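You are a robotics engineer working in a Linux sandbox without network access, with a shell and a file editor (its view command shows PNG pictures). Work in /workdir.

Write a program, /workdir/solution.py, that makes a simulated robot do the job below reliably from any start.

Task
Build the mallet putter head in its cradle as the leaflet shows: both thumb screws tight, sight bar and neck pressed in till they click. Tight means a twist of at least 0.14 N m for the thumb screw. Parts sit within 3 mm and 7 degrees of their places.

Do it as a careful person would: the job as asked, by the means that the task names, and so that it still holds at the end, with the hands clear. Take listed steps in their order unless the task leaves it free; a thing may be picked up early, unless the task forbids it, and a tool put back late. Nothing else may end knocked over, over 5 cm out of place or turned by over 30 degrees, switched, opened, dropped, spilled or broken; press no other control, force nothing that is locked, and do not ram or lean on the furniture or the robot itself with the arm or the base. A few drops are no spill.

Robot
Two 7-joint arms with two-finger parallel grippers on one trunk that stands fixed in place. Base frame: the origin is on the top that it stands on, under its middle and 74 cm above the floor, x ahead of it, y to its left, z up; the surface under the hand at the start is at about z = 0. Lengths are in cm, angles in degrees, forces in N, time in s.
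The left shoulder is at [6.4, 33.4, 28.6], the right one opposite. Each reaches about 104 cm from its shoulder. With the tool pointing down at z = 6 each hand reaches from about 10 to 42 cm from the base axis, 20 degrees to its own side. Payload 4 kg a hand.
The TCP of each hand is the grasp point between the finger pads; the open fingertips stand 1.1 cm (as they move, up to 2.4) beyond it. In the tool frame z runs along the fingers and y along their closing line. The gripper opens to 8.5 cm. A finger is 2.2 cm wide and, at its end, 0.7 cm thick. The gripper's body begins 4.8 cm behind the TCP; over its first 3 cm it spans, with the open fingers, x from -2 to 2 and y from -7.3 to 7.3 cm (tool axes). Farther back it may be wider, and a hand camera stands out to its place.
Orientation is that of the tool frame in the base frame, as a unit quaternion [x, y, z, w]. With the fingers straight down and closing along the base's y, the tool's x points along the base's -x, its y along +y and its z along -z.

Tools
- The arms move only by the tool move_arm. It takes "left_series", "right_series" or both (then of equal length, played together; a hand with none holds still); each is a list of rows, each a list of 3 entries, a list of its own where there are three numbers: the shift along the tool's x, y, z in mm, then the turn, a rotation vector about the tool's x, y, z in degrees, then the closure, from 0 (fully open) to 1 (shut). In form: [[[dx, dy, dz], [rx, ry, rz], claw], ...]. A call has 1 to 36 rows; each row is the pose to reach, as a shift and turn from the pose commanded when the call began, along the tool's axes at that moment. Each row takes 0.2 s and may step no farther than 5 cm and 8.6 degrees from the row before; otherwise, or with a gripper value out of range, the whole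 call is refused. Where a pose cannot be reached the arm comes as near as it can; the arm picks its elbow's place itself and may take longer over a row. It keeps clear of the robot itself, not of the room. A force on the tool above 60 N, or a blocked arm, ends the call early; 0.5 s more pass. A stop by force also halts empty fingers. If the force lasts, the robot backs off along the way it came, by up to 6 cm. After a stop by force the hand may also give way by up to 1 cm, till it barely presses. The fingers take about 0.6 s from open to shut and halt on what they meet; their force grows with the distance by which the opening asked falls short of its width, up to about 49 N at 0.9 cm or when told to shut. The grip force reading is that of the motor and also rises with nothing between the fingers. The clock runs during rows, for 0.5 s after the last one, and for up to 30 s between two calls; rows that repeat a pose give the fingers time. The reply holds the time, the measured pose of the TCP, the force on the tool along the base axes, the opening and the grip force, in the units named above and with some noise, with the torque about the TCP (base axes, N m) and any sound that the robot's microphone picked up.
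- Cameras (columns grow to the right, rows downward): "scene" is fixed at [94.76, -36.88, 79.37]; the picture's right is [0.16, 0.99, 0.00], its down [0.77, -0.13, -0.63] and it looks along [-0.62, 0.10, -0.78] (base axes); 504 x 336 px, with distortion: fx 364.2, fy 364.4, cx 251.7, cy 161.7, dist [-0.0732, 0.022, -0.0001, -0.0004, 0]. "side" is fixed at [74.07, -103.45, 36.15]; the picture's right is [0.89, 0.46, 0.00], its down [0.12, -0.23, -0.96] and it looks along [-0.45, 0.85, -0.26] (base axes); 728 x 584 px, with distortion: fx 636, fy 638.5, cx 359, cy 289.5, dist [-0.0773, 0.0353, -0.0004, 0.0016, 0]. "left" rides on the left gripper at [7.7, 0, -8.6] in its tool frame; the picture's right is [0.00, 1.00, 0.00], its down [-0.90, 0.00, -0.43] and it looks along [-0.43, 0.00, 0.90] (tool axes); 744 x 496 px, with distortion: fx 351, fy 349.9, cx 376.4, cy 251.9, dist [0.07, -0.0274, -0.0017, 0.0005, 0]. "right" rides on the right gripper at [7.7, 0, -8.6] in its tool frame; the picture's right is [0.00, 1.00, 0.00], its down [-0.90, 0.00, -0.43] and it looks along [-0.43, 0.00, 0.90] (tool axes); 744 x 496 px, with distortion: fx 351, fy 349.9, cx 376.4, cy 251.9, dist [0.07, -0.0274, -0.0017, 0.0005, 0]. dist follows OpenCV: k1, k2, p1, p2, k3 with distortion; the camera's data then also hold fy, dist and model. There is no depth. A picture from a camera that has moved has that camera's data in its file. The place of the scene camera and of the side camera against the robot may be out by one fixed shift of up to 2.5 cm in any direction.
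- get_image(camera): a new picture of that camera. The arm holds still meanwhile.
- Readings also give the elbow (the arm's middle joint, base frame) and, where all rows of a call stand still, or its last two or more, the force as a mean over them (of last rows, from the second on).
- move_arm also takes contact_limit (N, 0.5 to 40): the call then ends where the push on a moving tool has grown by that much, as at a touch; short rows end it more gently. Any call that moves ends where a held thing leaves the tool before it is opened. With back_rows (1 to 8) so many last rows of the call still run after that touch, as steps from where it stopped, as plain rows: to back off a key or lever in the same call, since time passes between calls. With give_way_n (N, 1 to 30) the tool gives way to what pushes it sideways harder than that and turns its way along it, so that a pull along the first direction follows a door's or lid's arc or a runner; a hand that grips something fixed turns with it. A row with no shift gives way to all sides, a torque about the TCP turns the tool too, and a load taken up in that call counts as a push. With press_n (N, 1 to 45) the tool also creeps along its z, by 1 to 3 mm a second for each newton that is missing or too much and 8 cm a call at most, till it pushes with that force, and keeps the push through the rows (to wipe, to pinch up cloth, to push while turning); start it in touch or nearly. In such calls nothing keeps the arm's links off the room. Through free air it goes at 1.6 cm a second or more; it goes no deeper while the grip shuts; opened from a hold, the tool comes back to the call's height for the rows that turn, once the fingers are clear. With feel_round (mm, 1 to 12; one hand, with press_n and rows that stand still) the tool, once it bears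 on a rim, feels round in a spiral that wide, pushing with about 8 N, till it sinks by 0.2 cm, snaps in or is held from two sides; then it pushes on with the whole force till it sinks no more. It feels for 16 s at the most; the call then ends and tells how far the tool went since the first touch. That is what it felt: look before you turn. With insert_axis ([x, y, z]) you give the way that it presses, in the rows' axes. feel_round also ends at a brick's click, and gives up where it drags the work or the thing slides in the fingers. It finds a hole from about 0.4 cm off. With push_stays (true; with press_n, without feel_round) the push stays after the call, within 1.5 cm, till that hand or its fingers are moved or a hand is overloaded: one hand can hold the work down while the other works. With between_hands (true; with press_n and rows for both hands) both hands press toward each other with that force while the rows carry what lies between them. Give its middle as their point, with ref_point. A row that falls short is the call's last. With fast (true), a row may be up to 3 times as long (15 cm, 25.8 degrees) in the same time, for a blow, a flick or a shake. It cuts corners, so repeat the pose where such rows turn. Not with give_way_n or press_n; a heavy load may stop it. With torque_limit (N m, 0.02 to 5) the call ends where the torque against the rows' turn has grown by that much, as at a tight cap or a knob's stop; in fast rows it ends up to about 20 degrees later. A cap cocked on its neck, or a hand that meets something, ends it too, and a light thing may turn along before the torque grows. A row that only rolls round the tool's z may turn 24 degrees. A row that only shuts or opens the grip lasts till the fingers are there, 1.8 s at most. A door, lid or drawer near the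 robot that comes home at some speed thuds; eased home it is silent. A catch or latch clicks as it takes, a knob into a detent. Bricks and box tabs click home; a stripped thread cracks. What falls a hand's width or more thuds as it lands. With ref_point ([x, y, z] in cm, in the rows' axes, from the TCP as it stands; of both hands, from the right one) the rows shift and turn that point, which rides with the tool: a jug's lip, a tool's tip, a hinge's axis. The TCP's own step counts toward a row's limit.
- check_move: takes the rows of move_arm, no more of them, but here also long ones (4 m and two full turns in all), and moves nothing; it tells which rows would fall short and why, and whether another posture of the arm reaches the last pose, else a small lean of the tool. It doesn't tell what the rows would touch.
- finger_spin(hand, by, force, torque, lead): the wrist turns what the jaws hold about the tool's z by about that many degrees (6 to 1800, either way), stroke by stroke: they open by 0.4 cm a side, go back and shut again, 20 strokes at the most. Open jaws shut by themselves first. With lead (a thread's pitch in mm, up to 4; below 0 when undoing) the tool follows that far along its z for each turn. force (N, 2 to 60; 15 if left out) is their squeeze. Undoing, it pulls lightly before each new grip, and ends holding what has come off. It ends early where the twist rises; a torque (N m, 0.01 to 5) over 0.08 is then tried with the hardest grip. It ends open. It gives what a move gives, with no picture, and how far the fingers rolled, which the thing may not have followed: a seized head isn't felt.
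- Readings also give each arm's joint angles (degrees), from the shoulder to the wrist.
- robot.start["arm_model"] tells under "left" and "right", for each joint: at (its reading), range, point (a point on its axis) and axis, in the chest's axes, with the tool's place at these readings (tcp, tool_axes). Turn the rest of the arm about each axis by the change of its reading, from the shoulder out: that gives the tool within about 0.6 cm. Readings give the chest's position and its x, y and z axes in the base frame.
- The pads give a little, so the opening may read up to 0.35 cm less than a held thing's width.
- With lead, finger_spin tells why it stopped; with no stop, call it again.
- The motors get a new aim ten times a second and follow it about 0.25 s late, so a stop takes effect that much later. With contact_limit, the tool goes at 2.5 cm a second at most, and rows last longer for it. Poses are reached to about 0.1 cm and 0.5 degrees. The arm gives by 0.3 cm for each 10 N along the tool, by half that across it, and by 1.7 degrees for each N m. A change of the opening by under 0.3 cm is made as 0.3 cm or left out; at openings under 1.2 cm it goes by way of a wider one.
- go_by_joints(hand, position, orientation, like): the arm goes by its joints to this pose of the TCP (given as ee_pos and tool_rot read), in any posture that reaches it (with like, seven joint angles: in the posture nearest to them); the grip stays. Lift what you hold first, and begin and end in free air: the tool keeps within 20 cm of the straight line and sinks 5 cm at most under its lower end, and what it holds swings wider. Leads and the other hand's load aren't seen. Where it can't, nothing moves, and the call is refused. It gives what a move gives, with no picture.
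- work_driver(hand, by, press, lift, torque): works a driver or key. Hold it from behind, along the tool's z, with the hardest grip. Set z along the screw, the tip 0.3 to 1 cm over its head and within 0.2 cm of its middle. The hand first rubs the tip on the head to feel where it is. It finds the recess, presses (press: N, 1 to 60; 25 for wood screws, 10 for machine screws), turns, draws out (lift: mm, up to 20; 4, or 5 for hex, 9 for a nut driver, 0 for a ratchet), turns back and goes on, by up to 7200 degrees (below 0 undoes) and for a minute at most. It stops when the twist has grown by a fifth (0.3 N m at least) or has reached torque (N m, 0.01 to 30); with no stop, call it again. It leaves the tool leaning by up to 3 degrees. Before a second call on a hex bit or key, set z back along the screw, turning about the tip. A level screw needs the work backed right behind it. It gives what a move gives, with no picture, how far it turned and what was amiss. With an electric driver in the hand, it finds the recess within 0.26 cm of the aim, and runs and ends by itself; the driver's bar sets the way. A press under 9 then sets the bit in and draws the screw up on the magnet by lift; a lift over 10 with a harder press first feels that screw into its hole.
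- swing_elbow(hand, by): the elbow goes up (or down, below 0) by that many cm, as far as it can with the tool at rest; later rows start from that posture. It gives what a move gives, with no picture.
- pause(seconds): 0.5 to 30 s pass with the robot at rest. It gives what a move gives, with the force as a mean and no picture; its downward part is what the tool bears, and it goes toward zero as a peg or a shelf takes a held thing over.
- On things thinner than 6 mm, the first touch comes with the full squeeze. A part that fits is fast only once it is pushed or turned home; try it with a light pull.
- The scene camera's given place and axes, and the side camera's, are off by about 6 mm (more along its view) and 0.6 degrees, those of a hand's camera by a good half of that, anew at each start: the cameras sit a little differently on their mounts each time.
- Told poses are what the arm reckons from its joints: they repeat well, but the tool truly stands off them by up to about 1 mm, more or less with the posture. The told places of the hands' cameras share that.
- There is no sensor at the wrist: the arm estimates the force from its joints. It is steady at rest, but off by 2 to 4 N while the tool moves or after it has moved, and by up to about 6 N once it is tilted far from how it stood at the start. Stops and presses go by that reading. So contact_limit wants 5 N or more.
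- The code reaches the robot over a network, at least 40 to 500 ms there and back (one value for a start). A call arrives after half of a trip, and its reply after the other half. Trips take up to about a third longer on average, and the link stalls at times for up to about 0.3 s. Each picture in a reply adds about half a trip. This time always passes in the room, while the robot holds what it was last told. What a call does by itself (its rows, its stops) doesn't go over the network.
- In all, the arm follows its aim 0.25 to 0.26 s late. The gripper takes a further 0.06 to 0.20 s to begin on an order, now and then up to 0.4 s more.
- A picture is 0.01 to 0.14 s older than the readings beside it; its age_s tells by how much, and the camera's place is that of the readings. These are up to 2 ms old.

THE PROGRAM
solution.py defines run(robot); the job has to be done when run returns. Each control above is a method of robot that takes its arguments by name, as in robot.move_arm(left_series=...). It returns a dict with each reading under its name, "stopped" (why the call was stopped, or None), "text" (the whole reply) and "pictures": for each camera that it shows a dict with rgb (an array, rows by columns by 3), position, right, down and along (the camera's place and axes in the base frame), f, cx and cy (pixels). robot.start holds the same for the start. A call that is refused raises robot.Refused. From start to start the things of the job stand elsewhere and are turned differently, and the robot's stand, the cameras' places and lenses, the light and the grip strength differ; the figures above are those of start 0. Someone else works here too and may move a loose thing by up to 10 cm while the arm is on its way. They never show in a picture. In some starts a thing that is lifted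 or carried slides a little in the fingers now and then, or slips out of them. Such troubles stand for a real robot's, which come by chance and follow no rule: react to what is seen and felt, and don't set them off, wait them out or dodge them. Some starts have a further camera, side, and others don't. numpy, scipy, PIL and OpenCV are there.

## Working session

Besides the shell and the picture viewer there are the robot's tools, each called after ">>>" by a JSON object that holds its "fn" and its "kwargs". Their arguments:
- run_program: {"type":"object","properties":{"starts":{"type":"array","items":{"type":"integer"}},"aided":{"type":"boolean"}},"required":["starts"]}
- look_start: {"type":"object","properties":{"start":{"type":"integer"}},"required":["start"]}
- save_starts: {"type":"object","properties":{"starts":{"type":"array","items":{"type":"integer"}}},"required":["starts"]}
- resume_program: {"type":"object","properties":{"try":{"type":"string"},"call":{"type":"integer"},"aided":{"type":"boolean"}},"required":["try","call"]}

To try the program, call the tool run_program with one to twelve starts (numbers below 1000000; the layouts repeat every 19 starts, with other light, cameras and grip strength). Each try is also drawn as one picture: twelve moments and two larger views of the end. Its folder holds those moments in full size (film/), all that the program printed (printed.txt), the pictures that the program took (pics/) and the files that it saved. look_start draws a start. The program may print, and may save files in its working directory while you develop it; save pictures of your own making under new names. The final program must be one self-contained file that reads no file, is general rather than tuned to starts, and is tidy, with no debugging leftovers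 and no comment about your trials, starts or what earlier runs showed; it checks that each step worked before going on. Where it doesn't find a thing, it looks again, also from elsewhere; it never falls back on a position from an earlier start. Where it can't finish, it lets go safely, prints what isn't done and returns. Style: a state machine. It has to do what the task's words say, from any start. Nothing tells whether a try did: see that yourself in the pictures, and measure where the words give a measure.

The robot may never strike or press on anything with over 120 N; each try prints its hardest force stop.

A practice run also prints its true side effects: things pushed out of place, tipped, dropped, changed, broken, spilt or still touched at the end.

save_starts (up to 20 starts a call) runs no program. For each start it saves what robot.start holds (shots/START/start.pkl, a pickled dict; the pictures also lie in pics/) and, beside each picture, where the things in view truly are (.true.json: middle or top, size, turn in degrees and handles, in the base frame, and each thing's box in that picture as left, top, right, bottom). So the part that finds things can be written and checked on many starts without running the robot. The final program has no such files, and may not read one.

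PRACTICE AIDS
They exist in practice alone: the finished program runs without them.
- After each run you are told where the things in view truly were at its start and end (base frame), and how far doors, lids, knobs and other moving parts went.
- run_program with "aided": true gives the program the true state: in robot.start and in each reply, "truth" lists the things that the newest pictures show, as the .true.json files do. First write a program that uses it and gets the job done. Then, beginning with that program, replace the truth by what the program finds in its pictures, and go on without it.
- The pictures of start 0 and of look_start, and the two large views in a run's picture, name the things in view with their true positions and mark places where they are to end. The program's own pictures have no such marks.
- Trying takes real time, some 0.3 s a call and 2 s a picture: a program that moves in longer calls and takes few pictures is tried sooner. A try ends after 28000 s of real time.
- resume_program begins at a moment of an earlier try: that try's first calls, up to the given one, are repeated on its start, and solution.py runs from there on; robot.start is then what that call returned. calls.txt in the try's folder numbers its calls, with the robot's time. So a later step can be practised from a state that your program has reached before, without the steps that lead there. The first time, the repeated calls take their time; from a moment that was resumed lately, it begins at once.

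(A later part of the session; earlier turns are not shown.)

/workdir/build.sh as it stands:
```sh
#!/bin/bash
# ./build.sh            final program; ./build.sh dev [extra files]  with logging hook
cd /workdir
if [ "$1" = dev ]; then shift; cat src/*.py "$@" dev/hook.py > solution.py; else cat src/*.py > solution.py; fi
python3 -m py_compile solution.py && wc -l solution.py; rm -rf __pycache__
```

```bash
cd /workdir && ./build.sh dev && cat src/70_job.py
```

```text
2727 solution.py


# ------------------------------------------------------------------------------------------------
# The job
# ------------------------------------------------------------------------------------------------

TIGHT, NIP = 0.2, 0.3
LEAST_TURN, MOST_TURN = 720, 1600
MOST_TRIES = 20


class Step:
    """A step of the leaflet.  place: the part's seat on its base.  rim: the height, on the base,
    from which the part is guided.  For a part that has to be fastened or felt, proud: how far above
    its seat it stands before that; spot: where on it the fingertips go; yaws: how they may be turned;
    span: how far apart they are."""

    def __init__(self, name, kind, base, place, rim, proud=0.0, spot=None, yaws=(90, 270), span=0.0):
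        self.name, self.kind, self.base, self.place, self.rim = name, kind, base, place, rim
        self.proud, self.spot, self.yaws, self.span = proud, spot, yaws, span
        self.tries, self.turned, self.fast = 0, 0.0, spot is None

    def start_over(self):
        self.turned, self.fast = 0.0, self.spot is None


def leaflet_steps():
    sides = ("left", "right")
    return ([Step("mallet body into the cradle", BODY, CRADLE, (0, 0, 0.8), 1.6, 0.0, (0, 0.4, 1.8), span=4.0),
             Step("face insert into its slot", INSERT, BODY, (0, -4.67, 0.4), 2.6, 0.0, (0, 0, 2.2), (0, 180))]
            + [Step(f"{kind.name} into the {side} {row} pocket", kind, BODY, (*place, 0.4), 1.8)
               for kind, row, places in ((BRASS, "front", FRONT_POCKETS), (RED, "rear", REAR_POCKETS))
               for side, place in zip(sides, places)]
            + [Step("crown plate on to the body", CROWN, BODY, (0, 0.03, 1.8), 2.6, 0.0, (0, 0.4, 0.8), span=4.0)]
            + [Step(f"{side} thumb screw in and tight", SCREW, BODY, (*place, 1.5), 2.6, 0.3, (0, 0, 1.25),
                    range(0, 360, 30), 2.0) for side, place in zip(sides, SCREW_HOLES)]
            + [Step("sight bar pressed in", BAR, CROWN, (0, 0.4, 0), 0.8, 0.4, (0, 0, 1.0), range(0, 360, 30)),
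               Step("neck pressed in", NECK, BODY, (*SOCKET, 0.8), 2.6, 0.2, (0, 0.6, 5.25))])


class Job:
    """The state machine.  Each state is a method that gives the next state, or None at the end.

    survey - inspect - choose - locate - plan - approach - pick (- draw_out) - carry - align - lower
    - release - check, and for all but the weights on to fasten - tighten or press - check.
    A part that needs a new grip, or is in the way, goes from release back to choose.
    search, drag, lost, put_back, loosen, take_out, recover and give_up deal with what goes wrong.
    """

    def __init__(self, robot):
        self.scene, self.steps = Scene(), leaflet_steps()
        self.rig = Rig(robot, self.scene)
        self.arm = self.part = self.transfer = self.hold = self.target = None
        self.views, self.sights, self.banned = [], [], []
        self.aside, self.misses = False, 0

    def run(self):
        state = self.survey
        while state:
            state = self.advance(state)

    def advance(self, state):
        try:
            return state()
        except (ArithmeticError, LookupError, TypeError, ValueError, cv2.error) as fault:
            if state in (self.survey, self.finish, self.give_up):
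                raise
            return self.setback(f"no result from {state.__name__} ({fault!r})", self.recover)

    # -- helpers ---------------------------------------------------------------------------------

    @property
    def step(self):
        return self.steps[0]

    @property
    def cradle(self):
        return self.scene.first(CRADLE)

    def seat(self, proud=0.0):
        return self.scene.first(self.step.base).pose @ shift(*self.step.place) @ shift(z=proud)

    def rim(self):
        return self.scene.first(self.step.base).pose[2, 3] + self.step.rim

    def take_in(self, views, point):
        """Brings the scene round a point up to date."""
        known = len(self.scene.loose())
        review_things(self.scene, views, point)
        find_things(self.scene, views[-1:])
        if len(self.scene.loose()) < known:
            self.plan_search(point)

    def plan_search(self, point):
        """Lists the sights in which to seek a part: round that point, then all over the table."""
        spots = [apply(self.cradle.pose, (x, y, 0)) for x in (0, 22, -22, 42, -42) for y in (3, -20)]
        spots.sort(key=lambda spot: np.linalg.norm(spot - point))
        self.sights = ([(point, WIDE + 3), (point, WIDE)] + [(spot, FAR) for spot in spots]
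                       + [(spot, WIDE) for spot in spots])

    def anchor(self, view):
        """Measures the cradle and then what is in it, as this hand sees them from here."""
        group = [thing for thing in self.scene.things if thing.seated]
        others = [thing for thing in self.scene.around(self.cradle, 0.0) if not thing.seated]
        reaches = reaches_for(0.3, view.scale(self.cradle.centre))
        fit_edges(group, [view], (0.3, 0.3, 0.15, 0.05, 0.05, 1.0), reaches, others)
        group.remove(self.cradle)
        if group:
            fit_edges(group, [view], (0.05, 0.05, 0.002, 0.01, 0.01, 0.4), reaches[-3:], others + [self.cradle])

    def in_seat(self, view):
        """The step's part as the picture shows it in its seat, or None."""
        kind, proud = self.step.kind, self.step.proud
        search = Search(self.scene, kind, [view], self.part)
        part = max((search.measure(self.seat(height), (0.06, 0.06, 0.03 + proud / 4, 0.5, 0.5, 1), 0.2)
                    for height in {0.0, proud}), key=lambda reading: reading.edges)
        others = [thing for thing in self.scene.around(part, 0.5) if thing is not self.part]
        return part if view.bears_out(part, others) > 0.65 or min(part.edges, part.colour) > 0.5 else None

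    def draft(self, part, aside, ignore=()):
        """The first transfer on the part's way to its seat or out of the way, or None."""
        planner = Planner(self.scene, self.rig.arms, part, self.banned, ignore)
        transfers = planner.plan() if aside else planner.plan(self.seat(self.step.proud), self.rim())
        return next(iter(transfers), None)

    def holding(self):
        width = self.transfer.grip.width
        return max(width - 0.5, 0.1) < self.arm.opening < width + 0.3

    def back_off(self):
        hover = hover_of(self.arm.tool)
        self.arm.move(line(self.arm.tool, hover, 1.5))
        self.arm.settle(hover, 0.5)

    def free_hand(self):
        """Sets down what the hand holds right where it is, opens the jaws and draws them back."""
        arm, part = self.arm, self.part
        if part and part.held:
            arm.move(line(arm.tool, raised(arm.tool, -arm.tool[2, 3]), 0.5), contact_limit=8)
            part.pose, part.held, part.scale = arm.tool @ self.hold.pose, False, 0.0
        if arm and not arm.parked:
            arm.set_opening(max(arm.asked, arm.opening + LEAST_SLACK))
            self.back_off()

    def setback(self, why, state):
        """Counts a failed try, and goes on with that state unless there have been too many."""
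        print(f"{self.step.name}: {why}")
        self.step.tries += 1
        return state if self.step.tries < MOST_TRIES else self.give_up

    # -- finding the parts -----------------------------------------------------------------------

    def survey(self):
        """Looks over the table with both hands, and calibrates their cameras."""
        rig = self.rig
        for arm in rig.arms:
            arm.open_views.append(arm.view(arm.robot.start["pictures"][arm.side], rig.other(arm)))
        views = [arm.open_views[0] for arm in rig.arms]
        for arm in rig.arms:
            rig.rise(arm)
        for azimuth in (25, 45, 0):
            for arm, inward in zip(rig.arms, (-1, 1)):
                pose = arm.chain.from_polar((31, inward * azimuth, SURVEY_HEIGHT, 0, 0, 0))
                rig.travel(arm, pose, floor=SURVEY_HEIGHT - 3)
                views.append(rig.look(arm))
            find_things(self.scene, views)
            if self.cradle:
                self.cradle.seated = True
                for arm in rig.arms:
                    rig.choose_parking(arm)
                self.plan_search(self.cradle.centre)
                return self.inspect
        print("The cradle is nowhere to be seen.")
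        return self.give_up

    def inspect(self):
        """Has a close look at the cradle, for loose parts in it and round it."""
        view = self.rig.look_at(self.cradle.centre, WIDE)
        if view:
            self.anchor(view)
            self.take_in([view], self.cradle.centre)
        return self.choose

    def choose(self):
        """Takes the next part that the leaflet asks for, or first what lies on it or in its seat."""
        if not self.steps:
            return self.finish
        if self.sights and self.scene.lacks_parts():
            return self.search
        parts = [thing for thing in self.scene.loose() if thing.kind is self.step.kind]
        if not parts:
            self.step.tries += MOST_TRIES // 3
            self.scene.phantoms.clear()
            self.plan_search(self.cradle.centre)
            return self.setback(f"no {self.step.kind.name} is to be seen", self.search)
        part = max(parts, key=lambda thing: (-(thing.visits // PATIENCE), thing is self.part, thing.credit))
        ghosts = [(Thing(part.kind, self.seat(lift)), 0.35) for lift in (0.2, 1.5, 3.0)]
        ghosts += [(Thing(part.kind, raised(part.pose, 1.0)), -0.2)]
        self.part = next((thing for thing in self.scene.loose() if thing is not part
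                          and any(thing.overlaps(*ghost) for ghost in ghosts)), part)
        self.aside = self.part is not part
        return self.locate

    def search(self):
        """Takes one more look for missing parts."""
        point, distance = self.sights.pop(0)
        view = self.rig.look_at(point, distance)
        if view:
            review_things(self.scene, [view], point)
            find_things(self.scene, [view])
        return self.choose

    def locate(self):
        """Has a close look at the part and at what lies round it, and a second one if in doubt.  The
        hand sees a held insert only edge on, so one that lies oddly is first set on the bare mat."""
        part, self.views = self.part, []
        part.visits += 1
        if part.visits % PATIENCE == 0:
            self.plan_search(self.cradle.centre)
            return self.choose
        draft = self.draft(part, self.aside)
        for _ in range(2):
            point = part.centre
            view = (self.rig.look_at(point, WIDE if part.kind in CARRIERS else NEAR,
                                     draft and draft.arm, draft and draft.pick) or self.rig.look_at(point, FAR))
            if view is None:
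                self.scene.forget(part, 10.0)
                self.plan_search(self.cradle.centre)
                return self.setback(f"no place from which to see the {part.kind.name}", self.choose)
            self.views.append(view)
            part.scale = 0.0
            self.take_in(self.views, point)
            if part not in self.scene.things:
                return self.setback(f"the {part.kind.name} is not where it was seen", self.choose)
            if part.score > CLEAR and part.usual and self.scene.lies_plainly(part):
                break
        self.aside |= part.kind is INSERT and not self.scene.lies_plainly(part)
        return self.plan

    # -- moving a part ---------------------------------------------------------------------------

    def plan(self):
        """Finds a grip and a way for the part; if other parts allow none, one of them goes first."""
        part = self.part
        self.transfer = self.draft(part, self.aside)
        if self.transfer:
            return self.approach
        near = self.scene.around(part, 6.0) + self.scene.around(Thing(self.step.kind, self.seat()), 6.0)
        near = [thing for thing in self.scene.loose() if thing in near and thing is not part]
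        near.sort(key=lambda thing: np.linalg.norm(thing.centre - part.centre))
        if near and self.draft(part, self.aside, near):
            for thing in [thing for thing in near if self.draft(part, self.aside, [thing])] + near:
                if self.draft(thing, True):
                    self.part, self.aside = thing, True
                    return self.setback(f"the {thing.kind.name} is in the way", self.locate)
        hemmed_in = self.scene.margin == NARROW_MARGIN and not self.scene.in_block(part)
        self.banned, self.scene.margin = [], NARROW_MARGIN
        self.step.tries += 1
        return self.setback(f"no grip found for the {part.kind.name}", self.drag if hemmed_in else self.locate)

    def drag(self):
        """Rests the tips of the shut jaws on a part that they cannot get round, and draws it clear."""
        pull = way_out(self.scene, self.part)
        hovers = shift(z=2.5) @ touches(self.scene, self.part, pull)
        choice = self.rig.send([(strain + lean_of(hover) / 20, arm, hover) for arm in self.rig.arms
                                for hover, strain in zip(hovers, arm.chain.strain(hovers)) if np.isfinite(strain)], 0.0)
        if choice:
            arm = self.arm = choice[1]
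            arm.settle(choice[2], 0.1)
            if arm.move(line(arm.tool, raised(arm.tool, -3.1), 0.25), contact_limit=7):
                start = raised(arm.tool, -0.3)
                arm.move([start, start] + line(start, pull @ start, 0.5), contact_limit=25)
                self.part.pose = shift(*(arm.tool - start)[:2, 3]) @ self.part.pose
            self.back_off()
            self.rig.eyes = []
        return self.locate

    def approach(self):
        """Goes to just over the part, and measures it once more from there."""
        transfer, part, rig = self.transfer, self.part, self.rig
        arm = self.arm = transfer.arm
        self.banned.append((arm, transfer.pick))
        rig.park(rig.other(arm))
        arm.set_opening(transfer.grip.width + LEAST_SLACK)
        if not (rig.travel(arm, hover_of(transfer.pick)) and arm.can_reach([transfer.pick])):
            return self.setback(f"the hand cannot get to the {part.kind.name} like this", self.plan)
        arm.set_opening(rig.widest_opening(transfer.pick, transfer.grip.width))
        views = [rig.look(arm)] + ([] if self.scene.lies_plainly(part) else self.views)
        if views[0].share_shown(part) < 0.6:
            return self.pick
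        fresh = Search(self.scene, part.kind, views, part).measure(part.pose, part.spread, 0.3)
        distance, angle = part.kind.mismatch(fresh.pose, part.pose)
        if fresh.score < LIKELY or distance > 0.5 or angle > 12:
            return self.setback(f"the {part.kind.name} does not lie as it did", self.locate)
        transfer.pick = part.kind.alike(fresh.pose, part.pose) @ inverse(part.pose) @ transfer.pick
        part.adopt(fresh)
        return self.pick

    def pick(self):
        """Lowers the open jaws round the part, shuts them and lifts it."""
        transfer, arm, part = self.transfer, self.arm, self.part
        near = between(transfer.pick, hover_of(transfer.pick), 0.35)
        if not arm.move(line(arm.tool, near, 1.0), contact_limit=15):
            arm.move(line(near, transfer.pick, 0.4), contact_limit=10)
        if difference(arm.tool, transfer.pick)[0] > 0.25:
            self.back_off()
            return self.setback("the fingers met something on their way down", self.locate)
        arm.settle(transfer.pick, 0.03)
        opening = arm.asked
        arm.set_opening(0.0)
        self.hold = self.holding() and Hold(part.kind, inverse(transfer.grip.pose), self.rig.look(arm),
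                                            self.scene.around(part, 0.0))
        if not self.hold or self.hold.amiss and self.step.tries < MOST_TRIES // 2:
            why = f"the jaws have shut to {arm.opening:.2f} cm, but not on the {part.kind.name} as meant"
            arm.set_opening(opening)
            self.back_off()
            return self.setback(why, self.locate)
        part.held, part.visits, self.misses = True, 0, 0
        self.rig.sounds.clear()
        if self.scene.in_block(part):
            return self.draw_out
        arm.move(line(arm.tool, lift_of(self.scene, arm.tool, transfer.grip.width), 0.75))
        return self.carry

    def draw_out(self):
        """Sets a part upright in its hole, so that it does not jam, draws it out, and looks whether
        the parts block has stayed behind."""
        arm, block = self.arm, self.scene.first(BLOCK)
        pivot = arm.tool @ self.hold.pose @ shift(z=0.6)
        upright = swung(pivot, 2, UP) @ inverse(pivot) @ arm.tool
        arm.settle(upright, 0.05)
        arm.move(line(upright, raised(upright, 3.0), 0.4))
        self.part.pose = arm.tool @ self.hold.pose
        view = self.rig.look(arm)
        reaches = reaches_for(0.5, view.scale(self.part.centre))
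        stayed, came = (fit_edges([Thing(BLOCK, pose)], [view], spread, reaches, [self.part]).mean()
                        for pose, spread in ((block.pose, FIRM), (raised(block.pose, 2.5), LOOSE)))
        if stayed > min(came, CLEAR):
            return self.carry
        self.free_hand()
        return self.setback(f"the {self.part.kind.name} sticks in the parts block", self.locate)

    def carry(self):
        """Takes the part to just over its goal."""
        transfer, arm = self.transfer, self.arm
        arrived = (self.holding() and self.rig.travel(arm, transfer.above_goal(), transfer.balls(), [self.part])
                   and arm.can_reach([transfer.place]))
        if not self.holding():
            return self.lost
        if not arrived:
            self.banned.append((arm, transfer.place))
            return self.setback(f"no way with the {self.part.kind.name} like this", self.put_back)
        return self.align

    def put_back(self):
        """Makes the place where the part was taken its goal."""
        if self.transfer.back:
            return self.release
        self.transfer.turn_back()
        return self.lower if difference(self.arm.tool, self.transfer.place)[0] < 4 else self.carry

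    def align(self):
        """Measures, in one picture, how the part sits in the fingers and where it is to go."""
        transfer, part = self.transfer, self.part
        view = self.rig.look(self.arm)
        self.hold.follow(view, self.misses > 0)
        part.pose = view.tool @ self.hold.pose
        if transfer.to_seat:
            self.anchor(view)
            transfer.goal = part.kind.alike(self.seat(self.step.proud), transfer.goal)
            transfer.rim = self.rim()
        if part.kind.round:
            transfer.goal = part.kind.alike(transfer.goal, part.pose)
        place = transfer.goal @ inverse(self.hold.pose)
        transfer.place = raised(place, drop_for(place, transfer.grip.width)[0])
        return self.lower

    def lower(self):
        """Lowers the part to its goal.  If it lands on the rim, it is measured anew, and from then
        on the hand also feels round for the way in.  A wide part that catches there tips in the
        fingers, so that the hand stops only a little short."""
        transfer, arm = self.transfer, self.arm
        depth = transfer.depth()
        above = raised(transfer.place, depth + 0.4)
        slack = np.clip(depth - 0.4, 0.25, 0.45) if transfer.to_seat else 0.5
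        if transfer.to_seat and self.part.kind in CARRIERS and not self.misses:
            slack = 0.18

        def short():
            return arm.tool[2, 3] - transfer.place[2, 3]

        if not arm.move(line(arm.tool, above, 0.8), contact_limit=10):
            arm.settle(above)
            if self.holding():
                arm.move(line(above, raised(transfer.place, -0.05), 0.2), contact_limit=8)
        if self.holding() and self.misses and depth > 0.3 and slack < short() < depth + 0.3:
            arm.move([arm.tool] * 3, press_n=12, feel_round=3, insert_axis=(-arm.tool[2, :3]).tolist())
        if not self.holding():
            return self.lost
        if short() < slack:
            return self.release
        self.misses += 1
        if self.misses > 2 and (transfer.back or depth < 0.3):
            return self.release
        arm.move(line(arm.tool, transfer.above_goal(), 1.0))
        if not self.holding():
            return self.lost
        if self.misses < 3:
            return self.align
        self.misses = 0
        return self.setback(f"the {self.part.kind.name} does not go down to its place", self.put_back)

    def release(self):
        """Lets go of the part and draws the hand back."""
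        transfer, arm, part = self.transfer, self.arm, self.part
        part.pose, part.spread, part.held = arm.tool @ self.hold.pose, FIRM, False
        arm.set_opening(self.rig.widest_opening(arm.tool, transfer.grip.width))
        self.back_off()
        part.pose, part.scale, part.placed, self.misses = transfer.goal, 0.0, not transfer.back, 0
        if transfer.back:
            return self.inspect
        self.banned, self.rig.eyes = [], []
        self.step.tries += not transfer.to_seat
        if self.step.tries >= MOST_TRIES:
            return self.give_up
        return self.check if transfer.to_seat else self.choose

    def lost(self):
        """The part has left the fingers; it may have fallen into its seat, or lies near the hand."""
        part = self.part
        part.pose, part.held = self.arm.tool @ self.hold.pose, False
        self.scene.things.remove(part)
        self.back_off()
        self.banned, self.rig.eyes = [], []
        self.plan_search(part.centre * (1, 1, 0))
        over_seat = self.transfer.to_seat and np.linalg.norm((part.pose - self.seat())[:2, 3]) < 4
        return self.setback(f"the {part.kind.name} slipped out of the fingers",
                            self.check if over_seat else self.choose)

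    def recover(self):
        """Begins the step anew with an empty hand, from a look at the part's seat."""
        self.free_hand()
        return self.check

    # -- finishing a step ------------------------------------------------------------------------

    def check(self):
        """Looks whether the part sits in its seat, if need be from two sides."""
        step, scene, views, reading = self.step, self.scene, [], None
        point = (self.cradle.centre + self.seat()[:3, 3]) / 2
        while reading is None and len(views) < 2:
            views.append(self.rig.look_at(point, WIDE - 2, self.arm))
            if views[-1] is None:
                return self.setback("no place from which to see the cradle", self.check)
            self.anchor(views[-1])
            reading = self.in_seat(views[-1])
        if self.part in scene.things:
            scene.things.remove(self.part)
        if reading is None:
            step.start_over()
            self.take_in(views, point)
            self.plan_search(point)
            return self.setback(f"the {step.kind.name} is not in its seat", self.choose)
        part = self.part = reading
        seat = self.seat(0.0 if step.fast else step.proud)
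        part.pose = flat(*part.pose[:2, 3], seat[2, 3], yaw_of(part.pose)) if part.kind in CARRIERS else seat
        part.seated = True
        scene.things.append(part)
        if not step.fast:
            return self.fasten
        print("Done:", self.steps.pop(0).name)
        self.part, self.banned, self.rig.eyes, scene.margin = None, [], [], WIDE_MARGIN
        return self.choose

    def fasten(self):
        """Brings a hand upright over the part, to turn it if it is a screw and else to press on it."""
        step, screw = self.step, self.step.kind is SCREW
        grips = [shift(*step.spot) @ turn(z=yaw) @ DOWN @ shift(z=-tip_reach(step.span)) for yaw in step.yaws]
        hovers = np.array([raised(self.seat() @ grip, 4.0) for grip in grips])
        choices = [(strain + abs(arm.chain.to_polar(hover)[5]) / 90, arm, hover) for arm in self.rig.arms
                   for hover, strain in zip(hovers, arm.chain.strain(hovers)) if np.isfinite(strain)]
        choice = self.rig.send(choices, step.span + 1.4 * screw)
        if choice is None:
            return self.setback(f"no way to the {step.kind.name}", self.check)
        self.arm, grip = choice[1], inverse(self.seat()) @ raised(choice[2], -4.0)
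        self.anchor(self.rig.look(self.arm))
        self.target = self.seat() @ grip
        return self.tighten if screw else self.press

    def tighten(self):
        """Turns the screw down its thread with the fingers till it takes the twist, and nips it up
        a little more, since the twist is felt only roughly."""
        step, arm = self.step, self.arm
        start = raised(self.target, step.proud)
        arm.move(line(arm.tool, start, 0.8), contact_limit=10)
        if difference(arm.tool, start)[0] < 0.25:
            arm.settle(start)
            for _ in range(3):
                reply = arm.call("finger_spin", hand=arm.side, by=1800, force=20, torque=TIGHT, lead=1)
                step.turned += reply.get("fingers rolled", 0.0)
                step.fast = "torque asked" in (reply["stopped"] or "")
                if reply["stopped"] or step.turned > MOST_TURN:
                    break
        if step.fast and step.turned < LEAST_TURN:
            return self.loosen
        if step.fast:
            arm.call("finger_spin", hand=arm.side, by=30, force=20, torque=NIP, lead=1)
        self.back_off()
        if step.fast:
            return self.check
        return self.setback("the screw is not tight", self.take_out if step.turned > MOST_TURN else self.check)

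    def loosen(self):
        """Turns back a screw that has bound before it was down, to be put in afresh."""
        step, arm = self.step, self.arm
        arm.call("finger_spin", hand=arm.side, by=-step.turned - 180, force=20, torque=2 * TIGHT, lead=-1)
        arm.set_opening(arm.asked)
        self.back_off()
        return self.setback("the screw binds before it is down", self.take_out)

    def press(self):
        """Feels for the top of the part, and presses it down till it clicks if it has to."""
        step, arm = self.step, self.arm

        def proud():
            return arm.tool[2, 3] - self.target[2, 3]

        def clicked():
            return any("snap" in sound or "click" in sound for sound in self.rig.sounds)

        above = raised(self.target, step.proud + 0.6)
        if not arm.move(line(arm.tool, above, 1.0), contact_limit=10):
            arm.settle(above)
            arm.move(line(above, self.target, 0.2), contact_limit=8)
        excess = proud() - step.proud
        if excess > 0.25:
            self.back_off()
            self.misses += 1
            return self.setback(f"it stands {excess:.1f} cm too high", self.check if self.misses < 2 else self.take_out)
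        if step.proud:
            arm.move([arm.tool] * 10, press_n=45)
            if not clicked():
                arm.move(line(arm.tool, raised(arm.tool, -0.45), 0.1))
        step.fast = not step.proud or proud() < (0.3 if clicked() else 0.3 * step.proud)
        self.back_off()
        return self.check if step.fast else self.setback("it has not clicked home", self.check)

    def take_out(self):
        """Counts a part that sits askew in its seat as loose again, to be set aside and taken afresh."""
        self.part.seated, self.part.spread, self.aside = False, SHAKY, True
        self.step.start_over()
        return self.locate

    # -- the end ---------------------------------------------------------------------------------

    def finish(self):
        for arm in self.rig.arms:
            self.rig.park(arm)
        print("The putter head is built.")

    def give_up(self):
        """Sets down what the hand holds, takes both hands away and tells what is left to do."""
        self.free_hand()
        for arm in self.rig.arms:
            if arm.parking is not None:
                self.rig.park(arm)
        print("Not done: " + "; ".join(step.name for step in self.steps) + ".")


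def run(robot):
    Job(robot).run()
```

>>> {"fn": "run_program", "kwargs": {"starts": [119,120,121,122,123,124,125,126]}}

```text
start 119: the program ran to its end; ended at 1033 s after 589 calls; force stops 0; side effects: none; picture: runs/033_start119/film.png
truly, at the start (base frame, cm): mallet body middle [17.1, -4.3, 1.3], turned 57.0 degrees; face insert middle [46.0, -26.6, 1.3], turned -39.0 degrees; brass weight middle [53.6, -21.4, 1.1], turned 22.0 degrees; brass weight middle [55.6, -26.5, 1.1], turned -94.0 degrees; red weight middle [44.2, -46.6, 1.1], turned 22.0 degrees; red weight middle [42.6, -14.6, 1.1], turned 121.0 degrees; crown plate middle [0.4, 19.1, 1.2], turned 0.0 degrees; thumb screw middle [30.0, -1.7, 1.0], turned 70.0 degrees; thumb screw middle [39.7, -22.3, 1.0], turned 130.0 degrees; sight bar middle [29.3, -38.3, 0.5], turned -157.0 degrees; putter neck middle [53.2, -33.6, 4.3], turned -39.0 degrees; leaflet middle [41.5, 6.5, 13.3], turned -43.0 degrees; parts block middle [47.4, -32.9, 0.7], turned -39.0 degrees; crown rest middle [6.5, 16.4, 0.5], turned -83.0 degrees
truly, at the end (base frame, cm): mallet body middle [28.7, -13.7, 2.1], turned -44.0 degrees; face insert middle [25.4, -17.0, 2.3], turned -44.0 degrees; brass weight middle [24.5, -12.1, 2.3], turned 20.0 degrees; brass weight middle [30.4, -17.8, 2.3], turned -91.0 degrees; red weight middle [28.4, -9.5, 2.3], turned 19.0 degrees; red weight middle [32.8, -13.8, 2.3], turned 124.0 degrees; crown plate middle [28.9, -13.4, 3.0], turned -44.0 degrees; thumb screw middle [26.7, -11.1, 3.3], turned 67.0 degrees; thumb screw middle [31.4, -15.7, 3.3], turned 175.0 degrees; sight bar middle [29.0, -13.4, 3.1], turned 136.0 degrees; putter neck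 middle [28.8, -19.9, 5.6], turned -44.0 degrees; leaflet middle [41.5, 6.5, 13.3], turned -43.0 degrees; parts block middle [47.3, -32.9, 0.7], turned -39.0 degrees; ferrules carton middle [26.2, 47.4, 2.8], turned -48.0 degrees; crown rest middle [6.6, 16.4, 0.5], turned -83.0 degrees
1 setbacks: the thumb screw slipped out of the fingers 
 The putter head is built.
calls 589 peak MB 383

start 120: the program ran to its end; ended at 1004 s after 569 calls; force stops 0; side effects: none; picture: runs/033_start120/film.png
truly, at the start (base frame, cm): mallet body middle [27.5, 10.0, 1.3], turned -168.0 degrees; face insert middle [38.3, -31.2, 1.3], turned -97.0 degrees; brass weight middle [29.3, -8.2, 1.9], turned 24.0 degrees; brass weight middle [20.3, -25.0, 1.1], turned 6.0 degrees; red weight middle [17.1, -40.2, 1.1], turned 177.0 degrees; red weight middle [42.2, -12.5, 1.1], turned 53.0 degrees; crown plate middle [23.6, 38.1, 0.4], turned -27.0 degrees; thumb screw middle [25.6, -22.3, 1.0], turned -10.0 degrees; thumb screw middle [39.6, -1.5, 1.0], turned 166.0 degrees; sight bar middle [21.3, -7.3, 0.5], turned -169.0 degrees; putter neck middle [20.8, -18.3, 1.1], turned -25.0 degrees; leaflet middle [57.6, -2.6, 13.3], turned -98.0 degrees; parts block middle [33.7, -35.7, 0.7], turned -97.0 degrees; crown rest middle [32.9, 24.5, 0.5], turned -90.0 degrees; ferrules carton middle [72.0, 35.0, 2.8], turned -93.0 degrees; masking tape middle [70.0, -53.0, 1.3], turned -90.0 degrees
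truly, at the end (base frame, cm): mallet body middle [30.5, -10.0, 2.1], turned -90.0 degrees; face insert middle [25.8, -10.0, 2.3], turned -90.0 degrees; brass weight middle [28.6, -5.9, 2.3], turned 22.0 degrees; brass weight middle [28.7, -14.1, 2.3], turned 6.0 degrees; red weight middle [33.2, -6.9, 2.3], turned -174.0 degrees; red weight middle [33.2, -13.1, 2.3], turned 51.0 degrees; crown plate middle [30.8, -10.0, 3.0], turned -91.0 degrees; thumb screw middle [31.0, -6.7, 3.3], turned -16.0 degrees; thumb screw middle [31.0, -13.3, 3.3], turned 147.0 degrees; sight bar middle [30.9, -10.0, 3.1], turned -90.0 degrees; putter neck middle [26.1, -14.4, 5.6], turned -90.0 degrees; parts block middle [33.5, -35.6, 0.7], turned -98.0 degrees; crown rest middle [32.9, 24.5, 0.5], turned -90.0 degrees
0 setbacks:  
 The putter head is built.
calls 569 peak MB 330

start 121: the program ran to its end; ended at 1078 s after 629 calls; force stops 0; side effects: none; picture: runs/033_start121/film.png
truly, at the start (base frame, cm): mallet body middle [12.8, -16.7, 1.3], turned -54.0 degrees; face insert middle [35.1, -50.9, 1.3], turned -91.0 degrees; brass weight middle [24.9, -31.5, 2.7], turned -99.0 degrees; brass weight middle [25.3, -27.7, 2.7], turned 99.0 degrees; red weight middle [41.2, -52.1, 1.1], turned 48.0 degrees; red weight middle [30.6, -27.7, 1.9], turned 47.0 degrees; crown plate middle [32.3, 8.2, 1.1], turned 148.0 degrees; thumb screw middle [13.5, -34.5, 1.0], turned 96.0 degrees; thumb screw middle [19.9, -34.6, 1.0], turned 76.0 degrees; sight bar middle [17.8, -50.6, 0.5], turned 141.0 degrees; putter neck middle [39.1, -38.2, 1.1], turned 121.0 degrees; parts block middle [31.0, -55.8, 0.7], turned -91.0 degrees; leaflet middle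 [58.2, -21.1, 13.3], turned -78.0 degrees; crown rest middle [27.6, 0.9, 0.5], turned -107.0 degrees; masking tape middle [70.0, -73.0, 1.3], turned -90.0 degrees; mug middle [58.0, -93.0, 4.8], turned -50.0 degrees
truly, at the end (base frame, cm): mallet body middle [30.5, -30.0, 2.1], turned -91.0 degrees; face insert middle [25.8, -29.9, 2.3], turned -91.0 degrees; brass weight middle [28.8, -25.9, 2.3], turned -101.0 degrees; brass weight middle [28.6, -34.1, 2.3], turned 100.0 degrees; red weight middle [33.2, -33.2, 2.3], turned 52.0 degrees; red weight middle [33.4, -27.0, 2.3], turned 34.0 degrees; crown plate middle [30.9, -30.1, 3.0], turned -91.0 degrees; thumb screw middle [30.9, -33.3, 3.3], turned 134.0 degrees; thumb screw middle [31.1, -26.7, 3.3], turned 52.0 degrees; sight bar middle [30.9, -30.0, 3.1], turned -91.0 degrees; putter neck middle [26.1, -34.3, 5.6], turned -91.0 degrees; parts block middle [31.0, -55.8, 0.7], turned -91.0 degrees
2 setbacks: the jaws have shut to 0.00 cm, but not on the red weight as  | the red weight is not where it was seen 
 The putter head is built.
calls 629 peak MB 359

start 122: the program ran to its end; ended at 1486 s after 831 calls; force stops 0; side effects: none; picture: runs/033_start122/film.png
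truly, at the start (base frame, cm): mallet body middle [20.5, 10.5, 1.3], turned -79.0 degrees; face insert middle [32.3, -30.2, 1.3], turned -91.0 degrees; brass weight middle [19.9, -1.7, 1.1], turned 109.0 degrees; brass weight middle [22.4, -18.1, 0.9], turned -118.0 degrees; red weight middle [22.4, -13.8, 0.9], turned 176.0 degrees; red weight middle [21.3, -8.6, 0.9], turned 68.0 degrees; crown plate middle [34.6, 22.8, 1.2], turned 73.0 degrees; thumb screw middle [32.3, 1.8, 1.0], turned -88.0 degrees; thumb screw middle [9.0, -25.9, 1.0], turned 41.0 degrees; sight bar middle [15.4, -21.7, 0.5], turned -143.0 degrees; putter neck middle [43.1, -27.7, 1.1], turned 136.0 degrees; leaflet middle [58.5, -11.8, 13.3], turned -84.0 degrees; parts block middle [28.2, -35.2, 0.7], turned -91.0 degrees; crown rest middle [39.5, 21.1, 0.5], turned -108.0 degrees; masking tape middle [70.0, -53.0, 1.3], turned -90.0 degrees
truly, at the end (base frame, cm): mallet body middle [30.5, -10.0, 2.1], turned -89.0 degrees; face insert middle [25.8, -10.1, 2.3], turned -89.0 degrees; brass weight middle [28.7, -6.0, 2.3], turned 115.0 degrees; brass weight middle [28.7, -14.2, 2.3], turned 55.0 degrees; red weight middle [33.3, -13.1, 2.3], turned 77.0 degrees; red weight middle [33.3, -6.9, 2.3], turned -86.0 degrees; crown plate middle [30.9, -10.0, 3.0], turned -90.0 degrees; thumb screw middle [31.0, -6.7, 3.3], turned -169.0 degrees; thumb screw middle [31.0, -13.3, 3.3], turned 36.0 degrees; sight bar middle [30.9, -10.0, 3.1], turned 91.0 degrees; putter neck middle [26.2, -14.5, 5.6], turned -91.0 degrees; parts block middle [28.2, -35.2, 0.7], turned -91.0 degrees; crown rest middle [39.4, 20.9, 0.5], turned -108.0 degrees
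0 setbacks:  
 The putter head is built.
calls 831 peak MB 374

start 123: the program ran to its end; ended at 1039 s after 577 calls; force stops 0; side effects: none; picture: runs/033_start123/film.png
truly, at the start (base frame, cm): mallet body middle [31.0, 17.1, 1.3], turned 132.0 degrees; face insert middle [34.0, -18.0, 1.3], turned -90.0 degrees; brass weight middle [22.5, 3.3, 1.1], turned -5.0 degrees; brass weight middle [27.2, -2.5, 1.9], turned -49.0 degrees; red weight middle [16.9, -27.8, 1.1], turned -134.0 degrees; red weight middle [29.9, -8.7, 1.9], turned 33.0 degrees; crown plate middle [26.2, 42.3, 1.0], turned 15.0 degrees; thumb screw middle [44.2, -23.6, 1.0], turned -141.0 degrees; thumb screw middle [38.8, -9.0, 1.0], turned 20.0 degrees; sight bar middle [25.8, -28.6, 1.9], turned 0.0 degrees; putter neck middle [13.4, -18.4, 1.1], turned -25.0 degrees; leaflet middle [58.2, 8.4, 13.3], turned -81.0 degrees; parts block middle [30.0, -23.0, 0.7], turned -90.0 degrees; crown rest middle [33.0, 34.5, 0.5], turned -90.0 degrees
truly, at the end (base frame, cm): mallet body middle [30.5, 0.0, 2.1], turned -89.0 degrees; face insert middle [25.8, -0.1, 2.3], turned -89.0 degrees; brass weight middle [28.6, 4.0, 2.3], turned -10.0 degrees; brass weight middle [28.8, -4.2, 2.3], turned -35.0 degrees; red weight middle [33.4, -3.1, 2.3], turned -128.0 degrees; red weight middle [33.2, 3.1, 2.3], turned 35.0 degrees; crown plate middle [31.0, -0.1, 3.0], turned -89.0 degrees; thumb screw middle [31.1, -3.3, 3.3], turned -165.0 degrees; thumb screw middle [31.0, 3.3, 3.3], turned 4.0 degrees; sight bar middle [30.9, 0.0, 3.1], turned -89.0 degrees; putter neck middle [26.2, -4.5, 5.6], turned -89.0 degrees; crown rest middle [33.0, 34.5, 0.5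], turned -90.0 degrees; parts block middle [30.0, -23.0, 0.7], turned -90.0 degrees; mug middle [58.0, -63.0, 4.8], turned -50.0 degrees
0 setbacks:  
 The putter head is built.
calls 577 peak MB 320

start 124: the program ran to its end; ended at 620 s after 383 calls; force stops 0; side effects: none; picture: runs/033_start124/film.png
truly, at the start (base frame, cm): mallet body middle [14.7, 9.0, 1.3], turned 44.0 degrees; face insert middle [34.2, -31.9, 1.3], turned -89.0 degrees; brass weight middle [17.2, -36.5, 1.1], turned -38.0 degrees; brass weight middle [28.1, -16.5, 2.7], turned -95.0 degrees; red weight middle [40.2, -44.1, 1.1], turned 80.0 degrees; red weight middle [39.9, -36.3, 1.1], turned -180.0 degrees; crown plate middle [47.7, 17.6, 0.4], turned -62.0 degrees; thumb screw middle [34.6, -20.6, 1.0], turned -74.0 degrees; thumb screw middle [19.0, -8.7, 1.0], turned -66.0 degrees; sight bar middle [40.3, -5.6, 0.5], turned -147.0 degrees; putter neck middle [9.7, -19.8, 1.1], turned -106.0 degrees; leaflet middle [56.6, -21.8, 13.3], turned -97.0 degrees; parts block middle [30.2, -37.0, 0.7], turned -89.0 degrees; mug middle [58.0, -73.0, 4.8], turned -50.0 degrees
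truly, at the end (base frame, cm): mallet body middle [30.5, -9.9, 2.1], turned -90.0 degrees; face insert middle [25.8, -9.9, 2.3], turned -89.0 degrees; brass weight middle [28.6, -5.8, 2.3], turned -77.0 degrees; brass weight middle [31.2, -10.0, 2.5], turned -42.0 degrees; red weight middle [40.2, -44.1, 1.1], turned 80.0 degrees; red weight middle [39.9, -36.3, 1.1], turned -180.0 degrees; crown plate middle [47.7, 17.6, 0.4], turned -62.0 degrees; thumb screw middle [34.6, -20.6, 1.0], turned -74.0 degrees; thumb screw middle [19.0, -8.7, 1.0], turned -66.0 degrees; sight bar middle [40.3, -5.6, 0.5], turned -147.0 degrees; putter neck middle [9.7, -19.8, 1.1], turned -106.0 degrees; parts block middle [30.2, -37.0, 0.7], turned -89.0 degrees; crown rest middle [32.9, 24.5, 0.5], turned -90.0 degrees; leaflet middle [56.6, -21.8, 13.3], turned -97.0 degrees
15 setbacks: the face insert is not where it was seen | the brass weight slipped out of the fingers | no grip found for the brass weight | the jaws have shut to 0.00 cm, but not on the brass weight a | no grip found for the brass weight | the brass weight does not lie as it did 
 Not done: brass weight into the right front pocket; red weight into the left rear pocket; red weight into the right rear pocket; crown plate on to the
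calls 383 peak MB 331

start 125: the program ran to its end; ended at 1217 s after 630 calls; force stops 0; side effects: none; picture: runs/033_start125/film.png
truly, at the start (base frame, cm): mallet body middle [27.9, -6.9, 1.3], turned 105.0 degrees; face insert middle [51.3, -31.8, 1.3], turned -37.0 degrees; brass weight middle [41.5, -27.4, 1.9], turned 118.0 degrees; brass weight middle [41.4, -45.2, 1.1], turned -26.0 degrees; red weight middle [44.8, -18.7, 1.1], turned -157.0 degrees; red weight middle [24.5, -24.7, 1.1], turned 109.0 degrees; crown plate middle [6.5, -15.5, 0.4], turned 146.0 degrees; thumb screw middle [25.8, -31.6, 1.0], turned 174.0 degrees; thumb screw middle [62.4, -19.7, 1.0], turned 102.0 degrees; sight bar middle [28.1, -39.0, 0.5], turned -138.0 degrees; putter neck middle [40.0, -51.7, 1.1], turned -173.0 degrees; leaflet middle [49.1, 3.8, 13.3], turned -46.0 degrees; crown rest middle [13.0, 5.2, 0.5], turned -45.0 degrees; parts block middle [52.8, -38.1, 0.7], turned -37.0 degrees
truly, at the end (base frame, cm): mallet body middle [35.7, -20.9, 2.1], turned -44.0 degrees; face insert middle [32.5, -24.3, 2.3], turned -44.0 degrees; brass weight middle [31.5, -19.4, 2.3], turned 124.0 degrees; brass weight middle [37.5, -25.0, 2.3], turned -24.0 degrees; red weight middle [39.9, -21.0, 2.3], turned -152.0 degrees; red weight middle [35.4, -16.7, 2.3], turned 110.0 degrees; crown plate middle [36.0, -20.6, 3.0], turned -44.0 degrees; thumb screw middle [33.7, -18.2, 3.3], turned 152.0 degrees; thumb screw middle [38.4, -22.8, 3.3], turned 91.0 degrees; sight bar middle [36.0, -20.6, 3.1], turned 136.0 degrees; putter neck middle [35.9, -27.1, 5.6], turned -46.0 degrees; leaflet middle [49.1, 3.8, 13.3], turned -46.0 degrees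; ferrules carton middle [33.2, 40.3, 2.8], turned -48.0 degrees; crown rest middle [13.0, 5.2, 0.5], turned -45.0 degrees; parts block middle [53.1, -37.9, 0.7], turned -36.0 degrees; lead tape carton middle [21.9, 50.2, 2.8], turned -41.0 degrees
5 setbacks: no grip found for the crown plate | the putter neck is not where it was seen | the putter neck is not where it was seen | the putter neck is not where it was seen | the putter neck is not where it was seen 
 The putter head is built.
calls 630 peak MB 331

start 126: the program ran to its end; ended at 1079 s after 667 calls; force stops 0; side effects: none; picture: runs/033_start126/film.png
truly, at the start (base frame, cm): mallet body middle [22.6, -4.7, 1.3], turned -106.0 degrees; face insert middle [40.0, -41.1, 1.3], turned -123.0 degrees; brass weight middle [26.5, -23.2, 1.7], turned 82.0 degrees; brass weight middle [16.0, -31.9, 1.1], turned 3.0 degrees; red weight middle [19.4, -37.8, 1.1], turned 176.0 degrees; red weight middle [32.5, -9.6, 1.1], turned 78.0 degrees; crown plate middle [40.9, 20.1, 1.0], turned 49.0 degrees; thumb screw middle [42.0, -22.2, 1.0], turned 103.0 degrees; thumb screw middle [41.9, -28.4, 1.0], turned -73.0 degrees; sight bar middle [33.9, -16.1, 2.1], turned 48.0 degrees; putter neck middle [15.1, -20.3, 1.1], turned 159.0 degrees; leaflet middle [56.9, -16.6, 13.3], turned -92.0 degrees; parts block middle [34.0, -43.1, 0.7], turned -123.0 degrees; mug middle [58.0, -83.0, 4.8], turned -50.0 degrees; masking tape middle [70.0, -63.0, 1.3], turned -90.0 degrees; shaft shims carton middle [72.0, -80.0, 2.8], turned -95.0 degrees
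truly, at the end (base frame, cm): mallet body middle [30.5, -20.1, 2.1], turned -90.0 degrees; face insert middle [25.8, -20.1, 2.3], turned -90.0 degrees; brass weight middle [28.7, -24.2, 2.3], turned -77.0 degrees; brass weight middle [28.6, -16.0, 2.3], turned -42.0 degrees; red weight middle [33.2, -17.0, 2.3], turned 168.0 degrees; red weight middle [33.3, -23.1, 2.3], turned 72.0 degrees; crown plate middle [30.8, -20.0, 3.0], turned -90.0 degrees; thumb screw middle [31.0, -23.4, 3.3], turned 93.0 degrees; thumb screw middle [31.0, -16.8, 3.3], turned -77.0 degrees; sight bar middle [30.9, -20.1, 3.1], turned -90.0 degrees; putter neck middle [26.1, -24.5, 5.6], turned -90.0 degrees; parts block middle [33.9, -43.1, 0.7], turned -123.0 degrees
1 setbacks: the jaws have shut to 0.00 cm, but not on the brass weight a 
 The putter head is built.
calls 667 peak MB 339
```

```bash
cd /workdir && cat dev/tr.sh; ls runs/033_start124; cat runs/033_start124/printed.txt | head -40; grep -n "lost" runs/033_start124/trace.txt | head; wc -l runs/033_start124/trace.txt
```

```text
#!/bin/bash
# tr.sh RUN FROM TO : short trace
awk "/$2/,/${3:-xxxx}/" /workdir/runs/$1/trace.txt | sed 's/stops so far: [0-9]*//' | awk '/^INSPECT/{i=1;print;next} /^[A-Z]/{i=0} !i' | cut -c1-190 | grep "^>\|^DRAG\|^SEARCH\|^INSPECT\|^    [a-z].* \[\|check\|REFUSED\|FAULT" | sed 's/  */ /g; s/^>> [a-z ]*: />> /' | uniq
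calls.txt
film
film.png
log.pk.00
log.pk.01
pics
printed.txt
solution.py
trace.txt
15 setbacks: the face insert is not where it was seen | the brass weight slipped out of the fingers | no grip found for the brass weight | the jaws have shut to 0.00 cm, but not on the brass weight a | no grip found for the brass weight | the brass weight does not lie as it did 
 Not done: brass weight into the right front pocket; red weight into the left rear pocket; red weight into the right rear pocket; crown plate on to the
calls 383 peak MB 331
314 runs/033_start124/trace.txt
```

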